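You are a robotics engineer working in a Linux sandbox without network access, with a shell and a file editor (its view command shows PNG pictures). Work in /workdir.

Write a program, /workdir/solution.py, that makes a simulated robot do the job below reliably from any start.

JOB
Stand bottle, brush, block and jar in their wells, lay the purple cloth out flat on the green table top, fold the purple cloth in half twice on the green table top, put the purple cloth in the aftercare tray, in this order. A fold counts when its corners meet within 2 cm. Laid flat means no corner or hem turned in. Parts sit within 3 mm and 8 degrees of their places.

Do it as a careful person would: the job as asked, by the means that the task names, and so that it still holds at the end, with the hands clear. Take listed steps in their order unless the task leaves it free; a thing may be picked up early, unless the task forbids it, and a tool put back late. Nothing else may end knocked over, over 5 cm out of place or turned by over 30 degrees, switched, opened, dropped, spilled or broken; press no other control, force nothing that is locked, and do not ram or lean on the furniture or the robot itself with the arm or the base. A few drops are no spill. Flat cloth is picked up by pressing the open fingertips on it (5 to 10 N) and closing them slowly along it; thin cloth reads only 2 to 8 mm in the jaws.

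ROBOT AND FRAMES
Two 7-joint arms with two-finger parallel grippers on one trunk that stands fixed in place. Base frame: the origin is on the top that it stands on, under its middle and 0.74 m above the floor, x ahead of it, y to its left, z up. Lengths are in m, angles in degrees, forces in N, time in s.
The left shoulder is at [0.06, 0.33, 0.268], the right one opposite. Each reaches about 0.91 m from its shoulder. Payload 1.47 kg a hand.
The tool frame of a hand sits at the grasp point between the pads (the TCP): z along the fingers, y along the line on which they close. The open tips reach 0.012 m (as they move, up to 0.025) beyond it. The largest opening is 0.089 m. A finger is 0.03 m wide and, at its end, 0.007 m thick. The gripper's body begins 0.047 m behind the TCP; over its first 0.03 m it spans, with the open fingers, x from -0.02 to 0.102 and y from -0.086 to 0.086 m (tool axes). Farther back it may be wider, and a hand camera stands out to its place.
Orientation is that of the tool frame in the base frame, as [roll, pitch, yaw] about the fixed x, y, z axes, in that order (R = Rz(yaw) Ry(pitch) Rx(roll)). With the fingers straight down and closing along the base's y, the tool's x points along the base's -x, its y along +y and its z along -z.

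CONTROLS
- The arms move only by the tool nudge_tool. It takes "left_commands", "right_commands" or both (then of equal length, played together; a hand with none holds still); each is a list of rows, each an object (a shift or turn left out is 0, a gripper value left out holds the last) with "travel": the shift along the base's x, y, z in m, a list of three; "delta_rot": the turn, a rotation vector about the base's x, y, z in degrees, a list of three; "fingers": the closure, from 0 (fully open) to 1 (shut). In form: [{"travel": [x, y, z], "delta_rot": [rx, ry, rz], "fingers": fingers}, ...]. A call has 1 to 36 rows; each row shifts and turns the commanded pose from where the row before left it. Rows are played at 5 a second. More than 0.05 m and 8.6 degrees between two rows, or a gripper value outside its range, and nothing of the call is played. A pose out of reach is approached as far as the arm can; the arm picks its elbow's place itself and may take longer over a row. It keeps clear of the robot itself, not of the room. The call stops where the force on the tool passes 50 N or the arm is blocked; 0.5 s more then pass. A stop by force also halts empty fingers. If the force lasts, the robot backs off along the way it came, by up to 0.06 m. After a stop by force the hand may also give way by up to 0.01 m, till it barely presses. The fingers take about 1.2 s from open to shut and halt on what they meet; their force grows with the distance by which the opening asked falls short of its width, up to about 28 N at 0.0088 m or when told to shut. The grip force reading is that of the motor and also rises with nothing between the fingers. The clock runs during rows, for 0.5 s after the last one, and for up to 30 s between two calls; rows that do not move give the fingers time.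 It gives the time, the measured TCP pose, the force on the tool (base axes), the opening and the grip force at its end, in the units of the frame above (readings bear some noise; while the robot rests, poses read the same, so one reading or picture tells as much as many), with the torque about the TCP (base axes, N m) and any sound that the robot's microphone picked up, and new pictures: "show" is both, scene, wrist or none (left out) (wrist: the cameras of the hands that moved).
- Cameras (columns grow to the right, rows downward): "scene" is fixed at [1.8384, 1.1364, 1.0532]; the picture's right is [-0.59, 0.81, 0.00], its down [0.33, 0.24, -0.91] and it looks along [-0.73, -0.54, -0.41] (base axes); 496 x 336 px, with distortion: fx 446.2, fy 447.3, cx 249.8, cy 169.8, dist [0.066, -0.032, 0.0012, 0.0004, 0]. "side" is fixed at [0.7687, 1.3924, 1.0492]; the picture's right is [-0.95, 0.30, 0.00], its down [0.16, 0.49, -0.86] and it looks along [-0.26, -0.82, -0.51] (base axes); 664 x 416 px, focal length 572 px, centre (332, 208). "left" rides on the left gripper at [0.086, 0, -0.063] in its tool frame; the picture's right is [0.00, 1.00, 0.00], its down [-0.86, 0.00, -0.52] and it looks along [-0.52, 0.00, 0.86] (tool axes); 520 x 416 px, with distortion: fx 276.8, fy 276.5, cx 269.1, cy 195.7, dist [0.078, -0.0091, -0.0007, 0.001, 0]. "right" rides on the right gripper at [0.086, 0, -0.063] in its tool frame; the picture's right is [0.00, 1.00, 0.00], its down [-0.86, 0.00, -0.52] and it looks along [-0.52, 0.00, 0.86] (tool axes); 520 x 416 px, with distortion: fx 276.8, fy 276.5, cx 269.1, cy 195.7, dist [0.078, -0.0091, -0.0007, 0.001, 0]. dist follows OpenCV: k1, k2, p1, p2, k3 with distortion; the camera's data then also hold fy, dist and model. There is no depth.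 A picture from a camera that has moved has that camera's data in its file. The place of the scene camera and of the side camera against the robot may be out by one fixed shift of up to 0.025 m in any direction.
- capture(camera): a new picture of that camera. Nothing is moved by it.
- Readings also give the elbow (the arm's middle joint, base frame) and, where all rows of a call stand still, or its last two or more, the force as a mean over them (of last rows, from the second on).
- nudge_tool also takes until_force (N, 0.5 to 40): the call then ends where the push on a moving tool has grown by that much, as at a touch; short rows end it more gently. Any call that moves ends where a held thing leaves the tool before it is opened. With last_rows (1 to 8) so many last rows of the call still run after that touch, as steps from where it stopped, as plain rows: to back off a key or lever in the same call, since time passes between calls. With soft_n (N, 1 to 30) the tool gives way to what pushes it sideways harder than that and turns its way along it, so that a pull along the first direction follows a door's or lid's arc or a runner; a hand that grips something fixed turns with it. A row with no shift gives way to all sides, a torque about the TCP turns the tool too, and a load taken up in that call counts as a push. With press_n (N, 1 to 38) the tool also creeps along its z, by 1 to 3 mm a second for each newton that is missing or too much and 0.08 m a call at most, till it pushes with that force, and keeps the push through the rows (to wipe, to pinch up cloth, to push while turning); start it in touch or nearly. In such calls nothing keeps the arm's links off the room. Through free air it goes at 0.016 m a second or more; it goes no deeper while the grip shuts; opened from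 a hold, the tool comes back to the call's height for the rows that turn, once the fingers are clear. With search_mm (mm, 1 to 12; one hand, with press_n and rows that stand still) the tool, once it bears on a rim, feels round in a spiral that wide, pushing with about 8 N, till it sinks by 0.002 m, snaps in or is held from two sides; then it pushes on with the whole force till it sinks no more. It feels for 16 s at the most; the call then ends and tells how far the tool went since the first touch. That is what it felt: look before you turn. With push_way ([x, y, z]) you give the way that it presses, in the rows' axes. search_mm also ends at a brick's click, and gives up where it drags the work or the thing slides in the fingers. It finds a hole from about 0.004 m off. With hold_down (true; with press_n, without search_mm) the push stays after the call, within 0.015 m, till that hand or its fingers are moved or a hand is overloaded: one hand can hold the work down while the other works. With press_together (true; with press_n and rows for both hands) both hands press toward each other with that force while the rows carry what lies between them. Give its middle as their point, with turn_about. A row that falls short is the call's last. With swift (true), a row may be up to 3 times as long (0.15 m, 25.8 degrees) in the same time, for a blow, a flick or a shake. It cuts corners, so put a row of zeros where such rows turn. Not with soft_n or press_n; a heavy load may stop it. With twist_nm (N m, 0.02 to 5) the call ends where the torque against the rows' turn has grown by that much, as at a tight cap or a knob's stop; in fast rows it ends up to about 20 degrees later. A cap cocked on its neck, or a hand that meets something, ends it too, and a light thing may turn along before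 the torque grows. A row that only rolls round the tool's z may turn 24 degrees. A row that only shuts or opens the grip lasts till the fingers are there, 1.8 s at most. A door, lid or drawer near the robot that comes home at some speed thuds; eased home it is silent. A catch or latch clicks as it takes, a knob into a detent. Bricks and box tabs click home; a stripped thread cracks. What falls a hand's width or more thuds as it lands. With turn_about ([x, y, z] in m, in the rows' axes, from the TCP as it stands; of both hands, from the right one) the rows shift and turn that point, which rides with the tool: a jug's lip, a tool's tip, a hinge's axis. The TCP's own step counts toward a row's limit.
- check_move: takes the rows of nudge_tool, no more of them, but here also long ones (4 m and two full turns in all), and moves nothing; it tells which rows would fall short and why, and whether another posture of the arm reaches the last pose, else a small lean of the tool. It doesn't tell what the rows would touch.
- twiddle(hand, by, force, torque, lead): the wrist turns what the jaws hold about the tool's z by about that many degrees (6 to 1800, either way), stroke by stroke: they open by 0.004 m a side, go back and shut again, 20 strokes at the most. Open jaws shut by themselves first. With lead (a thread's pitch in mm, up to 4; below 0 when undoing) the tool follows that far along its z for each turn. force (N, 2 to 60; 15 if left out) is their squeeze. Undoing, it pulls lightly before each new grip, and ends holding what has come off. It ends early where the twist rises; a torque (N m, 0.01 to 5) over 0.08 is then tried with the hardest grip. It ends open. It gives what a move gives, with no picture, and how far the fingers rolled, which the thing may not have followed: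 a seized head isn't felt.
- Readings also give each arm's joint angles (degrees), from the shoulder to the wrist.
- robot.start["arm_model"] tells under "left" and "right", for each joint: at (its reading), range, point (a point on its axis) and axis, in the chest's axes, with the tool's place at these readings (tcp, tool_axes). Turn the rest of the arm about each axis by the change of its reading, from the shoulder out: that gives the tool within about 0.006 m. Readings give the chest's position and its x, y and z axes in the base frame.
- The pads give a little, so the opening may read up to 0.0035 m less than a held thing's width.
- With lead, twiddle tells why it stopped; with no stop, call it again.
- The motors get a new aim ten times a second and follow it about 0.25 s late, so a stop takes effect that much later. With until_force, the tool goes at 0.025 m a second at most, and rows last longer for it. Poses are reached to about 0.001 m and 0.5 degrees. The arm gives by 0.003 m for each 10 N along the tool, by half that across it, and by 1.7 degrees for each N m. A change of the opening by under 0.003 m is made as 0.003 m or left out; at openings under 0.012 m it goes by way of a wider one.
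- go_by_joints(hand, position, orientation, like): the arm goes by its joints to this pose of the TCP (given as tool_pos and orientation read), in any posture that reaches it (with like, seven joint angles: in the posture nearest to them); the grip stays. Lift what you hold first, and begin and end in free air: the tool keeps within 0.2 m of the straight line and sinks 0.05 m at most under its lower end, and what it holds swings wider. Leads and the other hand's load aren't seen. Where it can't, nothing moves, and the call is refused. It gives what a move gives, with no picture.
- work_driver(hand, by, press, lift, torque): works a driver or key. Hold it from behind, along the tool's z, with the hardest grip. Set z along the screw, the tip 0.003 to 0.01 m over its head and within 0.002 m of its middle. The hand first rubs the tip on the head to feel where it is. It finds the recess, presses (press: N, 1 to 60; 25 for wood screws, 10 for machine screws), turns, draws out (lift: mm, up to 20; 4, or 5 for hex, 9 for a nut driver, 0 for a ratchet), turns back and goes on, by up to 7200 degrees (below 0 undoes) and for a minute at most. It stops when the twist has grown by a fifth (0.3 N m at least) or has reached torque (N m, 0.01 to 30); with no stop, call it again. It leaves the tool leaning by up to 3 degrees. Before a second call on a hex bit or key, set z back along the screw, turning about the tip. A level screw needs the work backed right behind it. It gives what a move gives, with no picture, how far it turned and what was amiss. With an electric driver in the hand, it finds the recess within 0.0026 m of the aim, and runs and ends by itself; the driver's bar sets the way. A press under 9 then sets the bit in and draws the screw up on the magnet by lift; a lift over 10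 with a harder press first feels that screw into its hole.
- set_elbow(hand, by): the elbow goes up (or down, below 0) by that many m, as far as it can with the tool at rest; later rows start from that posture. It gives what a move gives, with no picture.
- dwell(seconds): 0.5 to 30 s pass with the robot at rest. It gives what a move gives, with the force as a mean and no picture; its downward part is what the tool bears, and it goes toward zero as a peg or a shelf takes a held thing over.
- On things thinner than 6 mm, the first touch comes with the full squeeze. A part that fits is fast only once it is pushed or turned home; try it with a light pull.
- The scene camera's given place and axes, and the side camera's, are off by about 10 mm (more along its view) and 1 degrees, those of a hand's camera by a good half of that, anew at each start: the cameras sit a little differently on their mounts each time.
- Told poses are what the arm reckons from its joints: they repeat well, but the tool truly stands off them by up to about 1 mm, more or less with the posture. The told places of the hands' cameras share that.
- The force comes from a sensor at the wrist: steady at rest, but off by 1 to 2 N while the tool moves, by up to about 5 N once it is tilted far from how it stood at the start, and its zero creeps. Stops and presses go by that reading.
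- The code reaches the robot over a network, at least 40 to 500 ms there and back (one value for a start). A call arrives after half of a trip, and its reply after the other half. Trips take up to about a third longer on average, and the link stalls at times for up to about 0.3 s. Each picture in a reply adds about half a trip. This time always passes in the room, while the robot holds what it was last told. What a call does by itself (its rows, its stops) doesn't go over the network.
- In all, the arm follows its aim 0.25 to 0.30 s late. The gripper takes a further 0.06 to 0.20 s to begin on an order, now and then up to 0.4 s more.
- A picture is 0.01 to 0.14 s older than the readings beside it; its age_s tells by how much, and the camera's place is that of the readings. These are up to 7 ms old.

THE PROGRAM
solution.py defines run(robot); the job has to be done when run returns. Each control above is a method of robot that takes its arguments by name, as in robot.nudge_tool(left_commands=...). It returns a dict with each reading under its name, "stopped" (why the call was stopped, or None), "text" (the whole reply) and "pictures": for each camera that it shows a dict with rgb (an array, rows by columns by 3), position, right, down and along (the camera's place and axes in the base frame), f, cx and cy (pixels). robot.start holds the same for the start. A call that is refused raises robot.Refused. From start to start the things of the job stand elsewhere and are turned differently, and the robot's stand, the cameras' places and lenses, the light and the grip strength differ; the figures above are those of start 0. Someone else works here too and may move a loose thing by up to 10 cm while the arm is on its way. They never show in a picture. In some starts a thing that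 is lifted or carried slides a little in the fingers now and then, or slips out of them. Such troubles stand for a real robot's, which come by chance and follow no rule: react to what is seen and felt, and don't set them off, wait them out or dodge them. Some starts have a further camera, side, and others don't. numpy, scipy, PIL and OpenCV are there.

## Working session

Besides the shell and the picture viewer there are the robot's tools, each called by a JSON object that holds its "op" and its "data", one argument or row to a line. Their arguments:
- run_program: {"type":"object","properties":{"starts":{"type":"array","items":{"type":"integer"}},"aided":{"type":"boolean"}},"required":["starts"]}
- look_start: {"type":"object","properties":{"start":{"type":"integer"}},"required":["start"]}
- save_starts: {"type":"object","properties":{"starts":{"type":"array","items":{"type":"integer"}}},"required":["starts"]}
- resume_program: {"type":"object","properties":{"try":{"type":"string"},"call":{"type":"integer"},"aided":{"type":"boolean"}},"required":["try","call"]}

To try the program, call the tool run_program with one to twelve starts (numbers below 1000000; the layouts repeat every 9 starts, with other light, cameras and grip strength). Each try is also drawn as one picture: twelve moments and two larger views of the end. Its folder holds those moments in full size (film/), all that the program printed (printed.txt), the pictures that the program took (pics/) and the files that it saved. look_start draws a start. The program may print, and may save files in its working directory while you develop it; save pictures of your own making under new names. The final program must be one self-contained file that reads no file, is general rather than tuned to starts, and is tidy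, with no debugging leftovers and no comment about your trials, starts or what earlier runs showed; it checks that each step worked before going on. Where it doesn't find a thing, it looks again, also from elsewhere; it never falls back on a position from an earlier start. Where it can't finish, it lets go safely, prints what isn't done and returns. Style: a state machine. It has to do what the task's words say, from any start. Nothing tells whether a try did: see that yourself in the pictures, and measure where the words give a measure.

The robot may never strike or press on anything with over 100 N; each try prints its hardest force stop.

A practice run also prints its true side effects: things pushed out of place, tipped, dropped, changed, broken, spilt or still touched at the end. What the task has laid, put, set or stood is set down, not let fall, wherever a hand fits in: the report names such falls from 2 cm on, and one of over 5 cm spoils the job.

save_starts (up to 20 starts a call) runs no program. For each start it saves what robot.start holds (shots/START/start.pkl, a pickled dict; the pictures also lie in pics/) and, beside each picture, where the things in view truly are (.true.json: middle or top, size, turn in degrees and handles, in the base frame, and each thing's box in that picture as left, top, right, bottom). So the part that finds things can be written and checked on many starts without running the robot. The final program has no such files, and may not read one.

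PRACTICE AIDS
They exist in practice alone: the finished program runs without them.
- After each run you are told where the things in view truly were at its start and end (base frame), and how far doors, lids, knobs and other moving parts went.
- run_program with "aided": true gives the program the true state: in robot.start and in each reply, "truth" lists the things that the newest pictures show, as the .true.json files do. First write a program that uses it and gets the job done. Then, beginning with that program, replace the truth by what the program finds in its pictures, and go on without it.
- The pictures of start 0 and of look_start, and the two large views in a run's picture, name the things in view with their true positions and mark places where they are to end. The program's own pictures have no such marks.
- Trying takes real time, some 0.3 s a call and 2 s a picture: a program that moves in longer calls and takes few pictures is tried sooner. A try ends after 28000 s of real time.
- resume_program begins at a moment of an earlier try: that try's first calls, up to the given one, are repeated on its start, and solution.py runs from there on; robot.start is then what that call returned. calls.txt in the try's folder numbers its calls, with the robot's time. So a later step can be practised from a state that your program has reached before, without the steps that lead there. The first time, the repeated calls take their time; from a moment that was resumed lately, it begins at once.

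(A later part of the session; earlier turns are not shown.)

```bash
cd /workdir && wc -l src/*.py && cat src/a_head.py src/b_arm.py
```

```text
  128 src/a_head.py
  205 src/b_arm.py
  285 src/c_rig.py
  127 src/d_view.py
  208 src/e_shapes.py
  186 src/f_things.py
  116 src/g_plan.py
  100 src/h_cloth.py
  110 src/i_fold.py
  109 src/l_scene.py
  409 src/m_job.py
 1983 total
"""Stand four parts in their wells, lay the cloth flat, fold it twice and put it in the tray.

The job is a state machine (class Job).  Every state looks with the hand cameras,
acts, and names the next state; a step is left only after a picture has confirmed it.
Lengths are in metres, angles in degrees, positions in the robot's base frame.
"""
import collections
import copy
import enum
import itertools
from dataclasses import dataclass, field, replace

import cv2
import numpy as np
from scipy import ndimage, optimize
from scipy.spatial.transform import Rotation

UP = np.array([0.0, 0.0, 1.0])
HANDS = ("left", "right")

# The fixed room.
TABLE_X = (-0.17, 0.54)
TABLE_Y = (-0.52, 0.375)
BACK_WALL_X = -0.185
SIDE_WALL_Y = -0.53
MAST_RADIUS = 0.07
COLUMN_RADIUS = 0.048

# The gripper.
MAX_OPENING = 0.0888


class Trouble(Exception):
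    """A step did not go as planned; the state machine decides what follows."""


# ---------------------------------------------------------------- geometry

def turn(axis, degrees):
    return Rotation.from_rotvec(np.asarray(axis, float) * degrees, degrees=True).as_matrix()


def heading(degrees):
    return np.array([np.cos(np.radians(degrees)), np.sin(np.radians(degrees)), 0.0])


def bearing(vector):
    return float(np.degrees(np.arctan2(vector[1], vector[0])))


def wrap(degrees, period=360.0):
    return (degrees + period / 2) % period - period / 2


def unit(vector):
    return vector / np.maximum(np.linalg.norm(vector, axis=-1, keepdims=True), 1e-12)


def at_height(point, z):
    return np.array([point[0], point[1], z], float)


def hand_axes(yaw, tilt=0.0):
    """Fingers down.  The camera faces along `yaw`; `tilt` leans the wrist the same way."""
    return turn(UP, yaw) @ turn((0, 1, 0), tilt) @ np.diag([-1.0, 1.0, -1.0])


@dataclass(frozen=True, eq=False)
class Pose:
    p: np.ndarray
    R: np.ndarray

    def shifted(self, by):
        return Pose(self.p + by, self.R)

    def raised(self, dz):
        return self.shifted(dz * UP)

    def nudged(self, by):
        """Shifted by by[:3] and turned by by[3:], both in its own axes."""
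        return self @ Pose(by[:3], turn(by[3:], 1))

    def apply(self, points):
        return np.asarray(points) @ self.R.T + self.p

    def local(self, points):
        return (np.asarray(points) - self.p) @ self.R

    def __matmul__(self, other):
        return Pose(self.apply(other.p), self.R @ other.R)

    def inverse(self):
        return Pose(-self.p @ self.R, self.R.T)

    def turn_to(self, other):
        return Rotation.from_matrix(other.R @ self.R.T).as_rotvec(degrees=True)

    def toward(self, other, share):
        return Pose(self.p + share * (other.p - self.p), turn(self.turn_to(other), share) @ self.R)


def sample_path(poses, step=0.02, step_turn=6.0):
    """The poses after the first on a polyline, at most a step apart."""
    samples = []
    for a, b in zip(poses, poses[1:]):
        size = max(np.linalg.norm(b.p - a.p) / step, np.linalg.norm(a.turn_to(b)) / step_turn)
        count = max(1, int(np.ceil(size)))
        samples += [a.toward(b, (k + 1) / count) for k in range(count)]
    return samples


@dataclass(frozen=True, eq=False)
class Box:
    """An obstacle: a box with rounded upright edges, standing on the origin of its pose."""
    pose: Pose
    size: tuple
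    rounding: float = 0.0

    def distance(self, points):
        half = np.array(self.size) / 2
        over = np.abs(self.pose.local(points) - half[2] * UP) - half
        flat = over[..., :2] + self.rounding
        side = (np.linalg.norm(np.maximum(flat, 0), axis=-1) + np.minimum(flat.max(-1), 0)
                - self.rounding)
        both = np.stack([side, over[..., 2]], -1)
        return np.linalg.norm(np.maximum(both, 0), axis=-1) + np.minimum(both.max(-1), 0)


# ---------------------------------------------------------------- the arms' shape and joints

# The things on the table to the left, and the sign that stands at its back.
NEXT_TABLE = (Box(Pose(np.array([0.2, 0.9, 0.0]), np.eye(3)), (0.8, 1.0, 0.12)),
              Box(Pose(np.array([-0.1, 1.0, 0.0]), np.eye(3)), (0.3, 1.0, 0.34)))


def tip_reach(opening):
    """How far the fingertips stand beyond the TCP; the linkage swings on an arc."""
    return np.sqrt(0.0547 ** 2 - (opening / 2 - 0.0095) ** 2) - 0.030


def block_points(xs, ys, zs):
    return np.array(list(itertools.product(xs, ys, zs)), float)


def finger_points(opening):
    """Points on the fingers, in the tool frame."""
    half, tip = opening / 2, tip_reach(opening)
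    across = np.linspace(-0.015, 0.015, 5)
    one = np.vstack([
        block_points(across, (half, half + 0.007), (tip,)),
        block_points(across, (half, half + 0.014), tip - np.array([0.01, 0.02, 0.03, 0.04]))])
    return np.vstack([one, one * (1, -1, 1)])


def housing_points(opening):
    """Points on the knuckles, the gripper's body and its camera, in the tool frame."""
    half, tip = opening / 2, tip_reach(opening)
    knuckle = np.linspace((0, half + 0.018, tip - 0.045), (0, 0.056 + 0.7 * half, tip - 0.075), 4)
    knuckles = [(knuckle + (x, 0, 0)) * (1, side, 1) for x in (-0.01, 0.01) for side in (-1, 1)]
    return np.vstack(knuckles + [
        block_points((-0.027, 0, 0.027), np.linspace(-0.052, 0.052, 6), (-0.047,)),
        block_points((-0.035, 0.035), (-0.05, 0, 0.05), (-0.09, -0.14)),
        block_points((-0.058,), (-0.018, 0, 0.018), (-0.08, -0.125)),
        block_points((0.075, 0.093), (-0.02, 0, 0.02), (-0.055,)),
        block_points((0.11,), (-0.02, 0, 0.02), (-0.08,))])


def hand_clearance(poses, opening, obstacles):
    """The least gap between the hand at these poses and the obstacles, table and side wall."""
    fingers = np.vstack([pose.apply(finger_points(opening)) for pose in poses])
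    housing = np.vstack([pose.apply(housing_points(opening)) for pose in poses])
    points = np.vstack([fingers, housing])
    gaps = [housing[:, 2].min(), points[:, 1].min() - SIDE_WALL_Y]
    return min(gaps + [box.distance(points).min() for box in obstacles])


class Arm:
    """Forward and inverse kinematics and clearances; all methods take batches of postures."""

    RADII = np.array([0.07, 0.07, 0.07, 0.08, 0.05, 0.055, 0.05, 0.05, 0.055, 0.045, 0.045, 0.045,
                      0.055, 0.045, 0.03, 0.02, 0.02, 0.025])
    HAND_BALLS = np.array([[0, 0, -0.11], [0, 0, -0.05], [0.09, 0, -0.075],
                           [0, 0.055, -0.055], [0, -0.055, -0.055], [0, 0, 0]])
    FOREARM = 6

    def __init__(self, model, chest):
        self.rest = np.array(model["at"], float)
        self.range = np.array(model["range"], float)
        self.points = chest.apply(model["point"])
        self.axes = unit(np.array(model["axis"], float) @ chest.R.T)
        tool = Rotation.from_matrix(np.array(model["tool_axes"], float).T).as_matrix()
        self.tool = chest @ Pose(np.array(model["tcp"], float), tool)
        self.cross = np.array([np.cross(np.eye(3), axis) for axis in self.axes])
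        self.shoulder = self.points[0]

    def forward(self, q):
        """TCP positions, tool axes, and each joint's point and axis."""
        angles = np.radians(q - self.rest)[..., None, None]
        R, t = np.tile(np.eye(3), (len(q), 1, 1)), np.zeros((len(q), 3))
        points, axes = [], []
        for i, K in enumerate(self.cross):
            points.append(R @ self.points[i] + t)
            axes.append(R @ self.axes[i])
            R = R @ (np.eye(3) + np.sin(angles[:, i]) * K + (1 - np.cos(angles[:, i])) * (K @ K))
            t = points[-1] - R @ self.points[i]
        return R @ self.tool.p + t, R @ self.tool.R, np.stack(points, 1), np.stack(axes, 1)

    def step(self, q, goal):
        """The least joint motion toward the goal, and how far off the goal was."""
        p, R, points, axes = self.forward(q)
        twist = Rotation.from_matrix(goal.R @ R.transpose(0, 2, 1)).as_rotvec()
        error = np.concatenate([goal.p - p, twist], 1)
        J = np.concatenate([np.cross(axes, p[:, None] - points), axes], 2)
        gram = J.transpose(0, 2, 1) @ J + 1e-5 * np.eye(6)
        dq = np.degrees(J @ np.linalg.solve(gram, error[..., None]))[..., 0]
        dq *= np.minimum(1, 25 / np.maximum(np.abs(dq).max(1, keepdims=True), 1e-9))
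        return q + dq, np.linalg.norm(error, axis=1)

    def follow(self, q, poses):
        """The postures that the controller passes along the poses, and which paths hold."""
        path, held = [q], np.ones(len(q), bool)
        for pose in poses:
            for _ in range(3):
                q, error = self.step(q, pose)
            held &= (error < 0.002) & (np.abs(q - path[-1]).max(1) < 25)
            path.append(q)
        return np.stack(path, 1), held

    def postures(self, goal, count=120):
        """A spread of postures that reach the goal, with the wrist bent either way."""
        low, high = np.array([[-120, -70, -120, 60, -170, -90, -170],
                              [120, 70, 120, 175, 170, 120, 170]])
        q = np.random.default_rng(0).uniform(low, high, (count, 7))
        for _ in range(40):
            q, error = self.step(q, goal)
        q = wrap(q[error < 1e-4] - self.range.mean(1)) + self.range.mean(1)
        return q[(self.slack(q) > 0) & (np.abs(q[:, 5]) > 10)]

    def agility(self, q):
        """The Jacobian's least singular value; near zero the joints must race to follow."""
        p, _, points, axes = self.forward(q)
        J = np.concatenate([np.cross(axes, p[:, None] - points), 0.3 * axes], 2)
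        return np.sqrt(np.abs(np.linalg.eigvalsh(J.transpose(0, 2, 1) @ J)[:, 0]))

    def slack(self, q):
        return np.minimum(q - self.range[:, 0], self.range[:, 1] - q).min(-1)

    def balls(self, q):
        """Centres of the balls (radii in RADII) that cover the arm from shoulder to fingertips."""
        p, R, points, axes = self.forward(q)
        shoulder, upper, elbow, wrist, flange = (points[:, i] for i in (0, 2, 3, 4, 6))
        reach = np.sum((wrist - elbow) * axes[:, 4], 1, keepdims=True) * axes[:, 4]
        arm = [shoulder, (shoulder + upper) / 2, (upper + elbow) / 2, elbow, elbow - 0.075 * axes[:, 3],
               wrist - 0.8 * reach, wrist - 0.5 * reach, wrist - 0.25 * reach, wrist,
               wrist + 0.05 * axes[:, 5], flange - 0.07 * R[:, :, 2], flange]
        hand = p[:, None] + self.HAND_BALLS @ R.transpose(0, 2, 1)
        return np.concatenate([np.stack(arm, 1), hand], 1)

    def gap(self, q, other=None):
        """The least gap to walls, mast, the next table's things, own column and the other arm's balls.

        The hand's own gap to the side wall and to things on the table is left to hand_clearance.
        """
        c, r = self.balls(q), self.RADII
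        links = slice(0, len(r) - len(self.HAND_BALLS))
        far = slice(self.FOREARM + 1, None)
        own = c[:, far] - self.shoulder
        gaps = [c[..., 0] - r - BACK_WALL_X,
                c[:, links, 1] - r[links] - SIDE_WALL_Y,
                c[:, links, 2] - r[links] - 0.055,
                np.linalg.norm(c[..., :2], axis=-1) - r - MAST_RADIUS + 0.03,
                np.linalg.norm(own, axis=-1) - r[far] - r[0],
                np.linalg.norm(np.where(UP, np.maximum(own, 0), own), axis=-1) - r[far] - COLUMN_RADIUS]
        gaps += [box.distance(c) - r for box in NEXT_TABLE]
        if other is not None:
            gaps.append((np.linalg.norm(c[:, :, None] - other, axis=-1) - r[:, None] - r).min(2))
        return np.concatenate(gaps, 1).min(1)

    def margin(self, q, other=None):
        """The gap, or less where a joint nears its end or would race; 5 degrees count as 1 cm."""
        flat = q.reshape(-1, 7)
        least = np.min([self.gap(flat, other), 0.002 * self.slack(flat), 0.002 * (flat[:, 3] - 25),
                        0.7 * (self.agility(flat) - 0.015)], 0)
        return least.reshape(q.shape[:-1])

    def air(self, q, other):
        """The gap, for postures in which the hand is to be above everything on the table."""
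        p, R = self.forward(q)[:2]
        hand = p[:, None] + housing_points(MAX_OPENING)[::3] @ R.transpose(0, 2, 1)
        tips = p[:, None] + finger_points(MAX_OPENING)[::5] @ R.transpose(0, 2, 1)
        lowest = np.concatenate([hand, tips], 1).min(1)
        return np.min([self.gap(q, other), lowest[:, 2] - 0.105, lowest[:, 1] - SIDE_WALL_Y - 0.005], 0)

    def route(self, start, goal, other, rng, direct=True):
        """Postures between which straight joint motions lead through free air to the goal, if any."""
        ends = self.air(np.array([start, goal]), other)

        def free(a, b):
            a, b = np.broadcast_arrays(np.atleast_2d(a), np.atleast_2d(b))
            good = np.ones(len(a), bool)
            for count in (4, int(np.abs(b - a).max(initial=0) / 5) + 2):
                q = np.linspace(a[good], b[good], count + 2)[1:-1].reshape(-1, 7)
                if len(q):
                    needed = np.min([room - 0.003 + 4e-4 * np.abs(q - end).max(1)
                                     for room, end in zip(ends, (start, goal))], 0)
                    good[good] = (self.air(q, other) > np.minimum(needed, 0.018)).reshape(count, -1).all(0)
            return good

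        if direct and free(start, goal)[0]:
            return [goal]
        from_start, to_goal = [[start]], [[goal]]
        for spread in (15, 25, 35, 45, 45, 45):
            q = start + rng.uniform(size=(1500, 7)) * (goal - start) + rng.normal(0, spread, (1500, 7))
            q = q[(self.slack(q) > 3) & (self.air(q, other) > 0.02)][:150]
            for tree in (from_start, to_goal):
                tips = np.array([branch[-1] for branch in tree])
                nearest = np.linalg.norm(q[:, None] - tips, axis=-1).argmin(1)
                for parents in (0 * nearest, nearest):
                    tree += [tree[parents[i]] + [q[i]] for i in np.flatnonzero(free(tips[parents], q))]
            routes = [a + b[-2::-1] for a in from_start for b in to_goal if np.array_equal(a[-1], b[-1])]
            if routes:
                return min(routes, key=lambda r: np.linalg.norm(np.diff(r, axis=0), axis=1).sum())[1:]
        return []

    def hops(self, a, b):
        """A straight joint motion, cut into pieces in which the tool hardly strays or dips."""
        p = self.forward(np.linspace(a, b, 15))[0]
        stray = np.linalg.norm(p - np.linspace(p[0], p[-1], 15), axis=1).max()
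        if stray < 0.12 and p[:, 2].min() > min(p[0, 2], p[-1, 2]) - 0.02:
            return [b]
        return self.hops(a, (a + b) / 2) + self.hops((a + b) / 2, b)
```

```bash
cd /workdir && cat src/c_rig.py
```

```text
# ---------------------------------------------------------------- driving the robot

class Rig:
    """The robot with its commanded poses, and moves that are checked before they are made."""

    SAFE_MARGIN = 0.02
    HIGH = 0.17

    def __init__(self, robot):
        self.robot = robot
        self.reading = robot.start
        chest = Pose(np.array(robot.start["chest position"], float),
                     np.array(robot.start["chest axes"], float).T)
        self.arms = {h: Arm(robot.start["arm_model"][h], chest) for h in HANDS}
        self.aim = {h: self.pose(h) for h in HANDS}
        self.pressed = dict.fromkeys(HANDS, False)
        self.chance = np.random.default_rng(0)
        self.cameras = {h: Camera(robot.start["pictures"][h], self.pose(h)) for h in HANDS}

    def pose(self, hand):
        axes = Rotation.from_euler("xyz", self.reading[hand + "_orientation"], degrees=True)
        return Pose(np.array(self.reading[hand + "_tool_pos"], float), axes.as_matrix())

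    def joints(self, hand):
        return np.array([self.reading[hand + "_joint angles"]], float)

    def opening(self, hand):
        return float(self.reading[hand + "_grip_width"])

    def force(self, hand):
        return np.array(self.reading[hand + "_force"], float)

    def other_balls(self, hand):
        other = HANDS[1 - HANDS.index(hand)]
        return self.arms[other].balls(self.joints(other))[0]

    def look(self, hand):
        picture = self.robot.capture(camera=hand)["pictures"][hand]
        return View(picture, self.cameras[hand], self.pose(hand), self.opening(hand))

    def play(self, rows, **options):
        """Play rows, given for each hand; return why the robot stopped early, if it did."""
        length = max(map(len, rows.values()))
        for first in range(0, length, 36):
            chunk = {h: (r + [{}] * length)[first:min(first + 36, length)] for h, r in rows.items()}
            self.reading = self.robot.nudge_tool(
                **{h + "_commands": r for h, r in chunk.items()}, **options)
            for hand, played in chunk.items():
                aim = self.aim[hand]
                for row in played:
                    aim = Pose(aim.p + row.get("travel", 0), turn(row.get("delta_rot", 0 * UP), 1) @ aim.R)
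                now = self.pose(hand)
                astray = np.linalg.norm(aim.p - now.p) > 0.008 or np.linalg.norm(aim.turn_to(now)) > 3
                pressing = bool(self.reading["stopped"]) or "press_n" in options
                self.aim[hand] = now if pressing or astray or self.pressed[hand] else aim
                self.pressed[hand] = pressing
            if self.reading["stopped"]:
                return self.reading["stopped"]
        return None

    def rows(self, paths, speed):
        """Rows that take the hands through their waypoints in step, easing in and out."""
        paths = {h: [self.aim[h]] + list(path) for h, path in paths.items()}
        legs = len(next(iter(paths.values()))) - 1
        rows = {h: [] for h in paths}
        for leg in range(legs):
            shifts = {h: path[leg + 1].p - path[leg].p for h, path in paths.items()}
            turns = {h: path[leg].turn_to(path[leg + 1]) for h, path in paths.items()}
            size = max(max(np.linalg.norm(shifts[h]) / (speed / 5), np.linalg.norm(turns[h]) / 8)
                       for h in paths)
            shares = [1.0] * max(1, int(np.ceil(size)))
            if size > 1 and leg == 0:
                shares = [0.4] + shares
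            if size > 1 and leg == legs - 1:
                shares = shares + [0.4]
            for share in np.array(shares) / sum(shares):
                for h in paths:
                    rows[h].append({"travel": (shifts[h] * share).tolist(),
                                    "delta_rot": (turns[h] * share).tolist()})
        return rows

    def move(self, paths, speed=0.2, openings=None, rest=0, **options):
        """Move along waypoints; a stop that was not asked for is Trouble."""
        rows = self.rows(paths, speed)
        for hand, opening in (openings or {}).items():
            rows[hand][0]["fingers"] = closure(opening)
        stop = self.play({h: r + [{}] * rest for h, r in rows.items()}, **options)
        if stop and "until_force" not in options:
            raise Trouble(stop)
        if not stop and any(np.linalg.norm(self.pose(h).p - path[-1].p) > 0.012 for h, path in paths.items()):
            raise Trouble("the arm fell short")
        return stop

    def grip(self, openings, steps=1, rest=2, **options):
        """Bring the fingers to these openings, in even steps."""
        rows = {h: [{"fingers": closure(w)} for w in np.linspace(self.opening(h), goal, steps + 1)[1:]]
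                + [{}] * rest for h, goal in openings.items()}
        return self.play(rows, **options)

    def margin_along(self, hand, q, poses):
        """For each starting posture, the arm's least margin along the poses."""
        arm = self.arms[hand]
        path, held = arm.follow(q, sample_path(poses))
        return np.where(held, arm.margin(path, self.other_balls(hand)).min(1), -1.0)

    def best_posture(self, hand, poses):
        """The posture at the first pose from which the others are best followed, and its margin."""
        arm, now = self.arms[hand], self.joints(hand)
        continued, held = arm.follow(now, sample_path([self.aim[hand], poses[0]]))
        q = np.vstack([continued[held, -1], arm.postures(poses[0])])
        if not len(q):
            return None, -1.0
        margins = self.margin_along(hand, q, poses)
        merit = np.minimum(margins, 1.5 * self.SAFE_MARGIN) - 2e-5 * np.linalg.norm(q - now, axis=1)
        merit[:held.sum()] += 0.01 * (margins[:held.sum()] > 0.015)
        return q[merit.argmax()], float(margins[merit.argmax()])

    def best_pair(self, paths):
        """Postures at the paths' starts that let both arms follow them in step, and their margin."""
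        counts = np.max([[len(sample_path([a, b])) for a, b in zip(p, p[1:])] for p in paths.values()], 0)
        choices = {}
        for hand, poses in paths.items():
            arm, now = self.arms[hand], self.joints(hand)
            continued, held = arm.follow(now, sample_path([self.aim[hand], poses[0]]))
            q = np.vstack([continued[held, -1], arm.postures(poses[0])])
            if not len(q):
                return None, -1.0
            steps = [a.toward(b, (k + 1) / n) for a, b, n in zip(poses, poses[1:], counts) for k in range(n)]
            path, held = arm.follow(q, steps)
            margins = np.where(held, arm.margin(path).min(1), -1.0)
            effort = 2e-5 * np.linalg.norm(q - now, axis=1)
            order = np.argsort(effort - np.minimum(margins, 1.5 * self.SAFE_MARGIN))[:12]
            choices[hand] = [(q[i], margins[i], effort[i], arm.balls(path[i])) for i in order]
        rated = []
        for left, right in itertools.product(choices["left"], choices["right"]):
            apart = np.linalg.norm(left[3][:, :, None] - right[3][:, None], axis=-1)
            margin = min(left[1], right[1], (apart - Arm.RADII[:, None] - Arm.RADII).min())
            merit = min(margin, 1.5 * self.SAFE_MARGIN) - left[2] - right[2]
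            rated.append((merit, {"left": left[0], "right": right[0]}, margin))
        return max(rated, key=lambda entry: entry[0])[1:]

    def travel(self, hand, goal, then=(), opening=None, obstacles=(), posture=None, strict=False):
        """Take an empty hand through free air to a pose from which `then` can be followed.

        `posture` is the one to change to if the present one won't do; with `strict`, no other will.
        """
        start = self.aim[hand]
        width = max(self.opening(hand), opening or 0)
        high = [start.raised(max(0, self.HIGH - start.p[2])), goal.raised(max(0, self.HIGH - goal.p[2]))]
        openings = None if opening is None else {hand: opening}
        if posture is None:
            posture, margin = self.best_posture(hand, [high[1], goal, *then])
        else:
            margin = self.margin_along(hand, posture[None], [high[1], goal, *then])[0]
        if margin < 0:
            raise Trouble(f"the {hand} arm has no clear posture there")
        here = self.arms[hand].margin(self.joints(hand), self.other_balls(hand))[0]
        needed = min(self.SAFE_MARGIN, margin - 0.003, here - 0.003)
        room = min(0.015, hand_clearance([start, goal], width, obstacles) - 0.002)
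        halfway = high[0].toward(high[1], 0.5)
        other_way = Pose(halfway.p, turn(UP, 180) @ halfway.R)
        for route in ([goal], high + [goal], [high[0], other_way, high[1], goal]):
            reached = self.arms[hand].follow(self.joints(hand), sample_path([start, *route]))[0][0, -1]
            if strict and np.abs(reached - posture).max() > 8:
                continue
            if (hand_clearance(sample_path([start, *route]), width, obstacles) > room
                    and self.margin_along(hand, self.joints(hand), [start, *route, *then])[0] > needed):
                return self.move({hand: route}, openings=openings, rest=1)
        if start.p[2] < self.HIGH - 0.005:
            self.move({hand: high[:1]})
        self.swing(hand, high[1], posture)
        return self.move({hand: [goal]}, openings=openings, rest=1)

    def bring_both(self, choices, opening, obstacles):
        """Take both hands to the start of the first pair of paths that suits the arms, and return it."""
        best = (0.008, None, None)
        for paths in choices:
            if all(hand_clearance(sample_path(path), opening, obstacles) > 0.001 for path in paths.values()):
                postures, margin = self.best_pair(paths)
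                best = max(best, (margin, paths, postures), key=lambda entry: entry[0])
                if margin > self.SAFE_MARGIN:
                    break
        margin, paths, postures = best
        print('pair', margin, postures)
        if paths is None:
            raise Trouble("the arms cannot take this together")
        for hand in ("right", "left"):
            self.travel(hand, paths[hand][0], (), opening, obstacles, postures[hand], strict=True)
        return paths

    def press(self, hands, force):
        """Set the fingertips down, one hand after the other, till they push with about that force."""
        unloaded = {hand: self.force(hand) for hand in hands}
        for hand in hands:
            if not self.move({hand: [self.aim[hand].raised(-0.04)]}, 0.025, until_force=0.7 * force):
                raise Trouble("there is nothing under the fingers")
        for _ in range(8):
            self.play({hand: [{}] * 3 for hand in hands}, press_n=force, push_way=[0, 0, -1])
            if all((self.force(hand) - unloaded[hand])[2] > 0.65 * force for hand in hands):
                break

    def slide(self, goals, force=5):
        """Press the fingertips on the cloth, slide it along the table with them, and lift off."""
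        self.press(list(goals), force)
        level = {hand: [Pose(at_height(goal.p, self.aim[hand].p[2]), goal.R)] for hand, goal in goals.items()}
        self.move(level, 0.04, rest=1, press_n=force, push_way=[0, 0, -1])
        self.move({hand: [self.aim[hand].raised(0.05)] for hand in goals}, 0.08)

    def pinch(self, hands, drift=None, force=7):
        """Press the open fingertips on the cloth and shut them along it, while the hands drift."""
        self.press(hands, force)
        self.stroke(hands, 0.0, drift, 8, press_n=force, push_way=[0, 0, -1])
        self.move({hand: [self.aim[hand].raised(0.006)] for hand in hands}, 0.05)
        print('pinched', [self.opening(hand) for hand in hands])
        if min(map(self.opening, hands)) < 0.001:
            raise Trouble("the fingers have not caught the cloth")

    def carry(self, paths, speed=0.1):
        """Move with cloth in the hands.  If one of them loses it, go on, so that the other sets it down."""
        for _ in HANDS:
            try:
                return self.move(paths, speed, rest=2)
            except Trouble:
                if min(map(self.opening, paths)) > 0.001:
                    raise
                misses = np.sum([[np.linalg.norm(pose.p - self.aim[hand].p) for pose in path]
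                                 for hand, path in paths.items()], 0)
                paths = {hand: path[misses.argmin():] for hand, path in paths.items()}
        return self.move(paths, speed, rest=2)

    def stroke(self, hands, opening, drift, steps, **options):
        """Open or shut by steps; with a drift, a unit vector, one finger of each hand stands still."""
        rows = {}
        for hand in hands:
            start = self.opening(hand)
            shift = 1e-5 * UP if drift is None else drift * abs(opening - start) / 2 / steps
            rows[hand] = [{"fingers": closure(w), "travel": shift.tolist()}
                          for w in np.linspace(start, opening, steps + 1)[1:]] + [{}]
        self.play(rows, **options)

    def look_at(self, hand, point, height, yaws=(180, 150, 210, 120, 240, 90, 270), tilts=(20, 5),
                obstacles=()):
        """Look down on a point, from the first of the yaws that the arm can take with ease."""
        poses = [self.cameras[hand].over(point, height, yaw, tilt) for yaw in yaws for tilt in tilts]
        poses = [pose for pose in poses if hand_clearance([pose], MAX_OPENING, obstacles) > 0.02]
        now = self.joints(hand)
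        for pose in poses:
            if self.margin_along(hand, now, [self.aim[hand].raised(0.01), pose])[0] > self.SAFE_MARGIN:
                break
        else:
            pose = max(poses, key=lambda p: min(self.best_posture(hand, [p, p])[1], self.SAFE_MARGIN))
        self.travel(hand, pose, opening=MAX_OPENING, obstacles=obstacles)
        if self.opening(hand) < MAX_OPENING - 0.002:
            self.grip({hand: MAX_OPENING})
        return self.look(hand)

    def swing(self, hand, goal, posture):
        """Change posture by the joints, along a route that keeps clear of everything."""
        arm = self.arms[hand]
        for attempt in range(5):
            now = self.joints(hand)[0]
            route = arm.route(now, posture, self.other_balls(hand), self.chance, attempt == 0)
            try:
                for q in [hop for a, b in zip([now, *route], route) for hop in arm.hops(a, b)][:-1]:
                    p, R = arm.forward(q[None])[:2]
                    self.by_joints(hand, Pose(p[0], R[0]), q)
                if route:
                    return self.by_joints(hand, goal, posture)
            except self.robot.Refused:
                continue
        raise Trouble(f"the {hand} arm cannot change its posture")

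    def by_joints(self, hand, goal, posture):
        angles = Rotation.from_matrix(goal.R).as_euler("xyz", degrees=True)
        self.reading = self.robot.go_by_joints(
            hand=hand, position=goal.p.tolist(), orientation=angles.tolist(), like=posture.tolist())
        self.aim[hand] = self.pose(hand)
        if self.reading["stopped"]:
            raise Trouble(self.reading["stopped"])


def closure(opening):
    return float(np.clip(1 - opening / MAX_OPENING, 0, 1))
```

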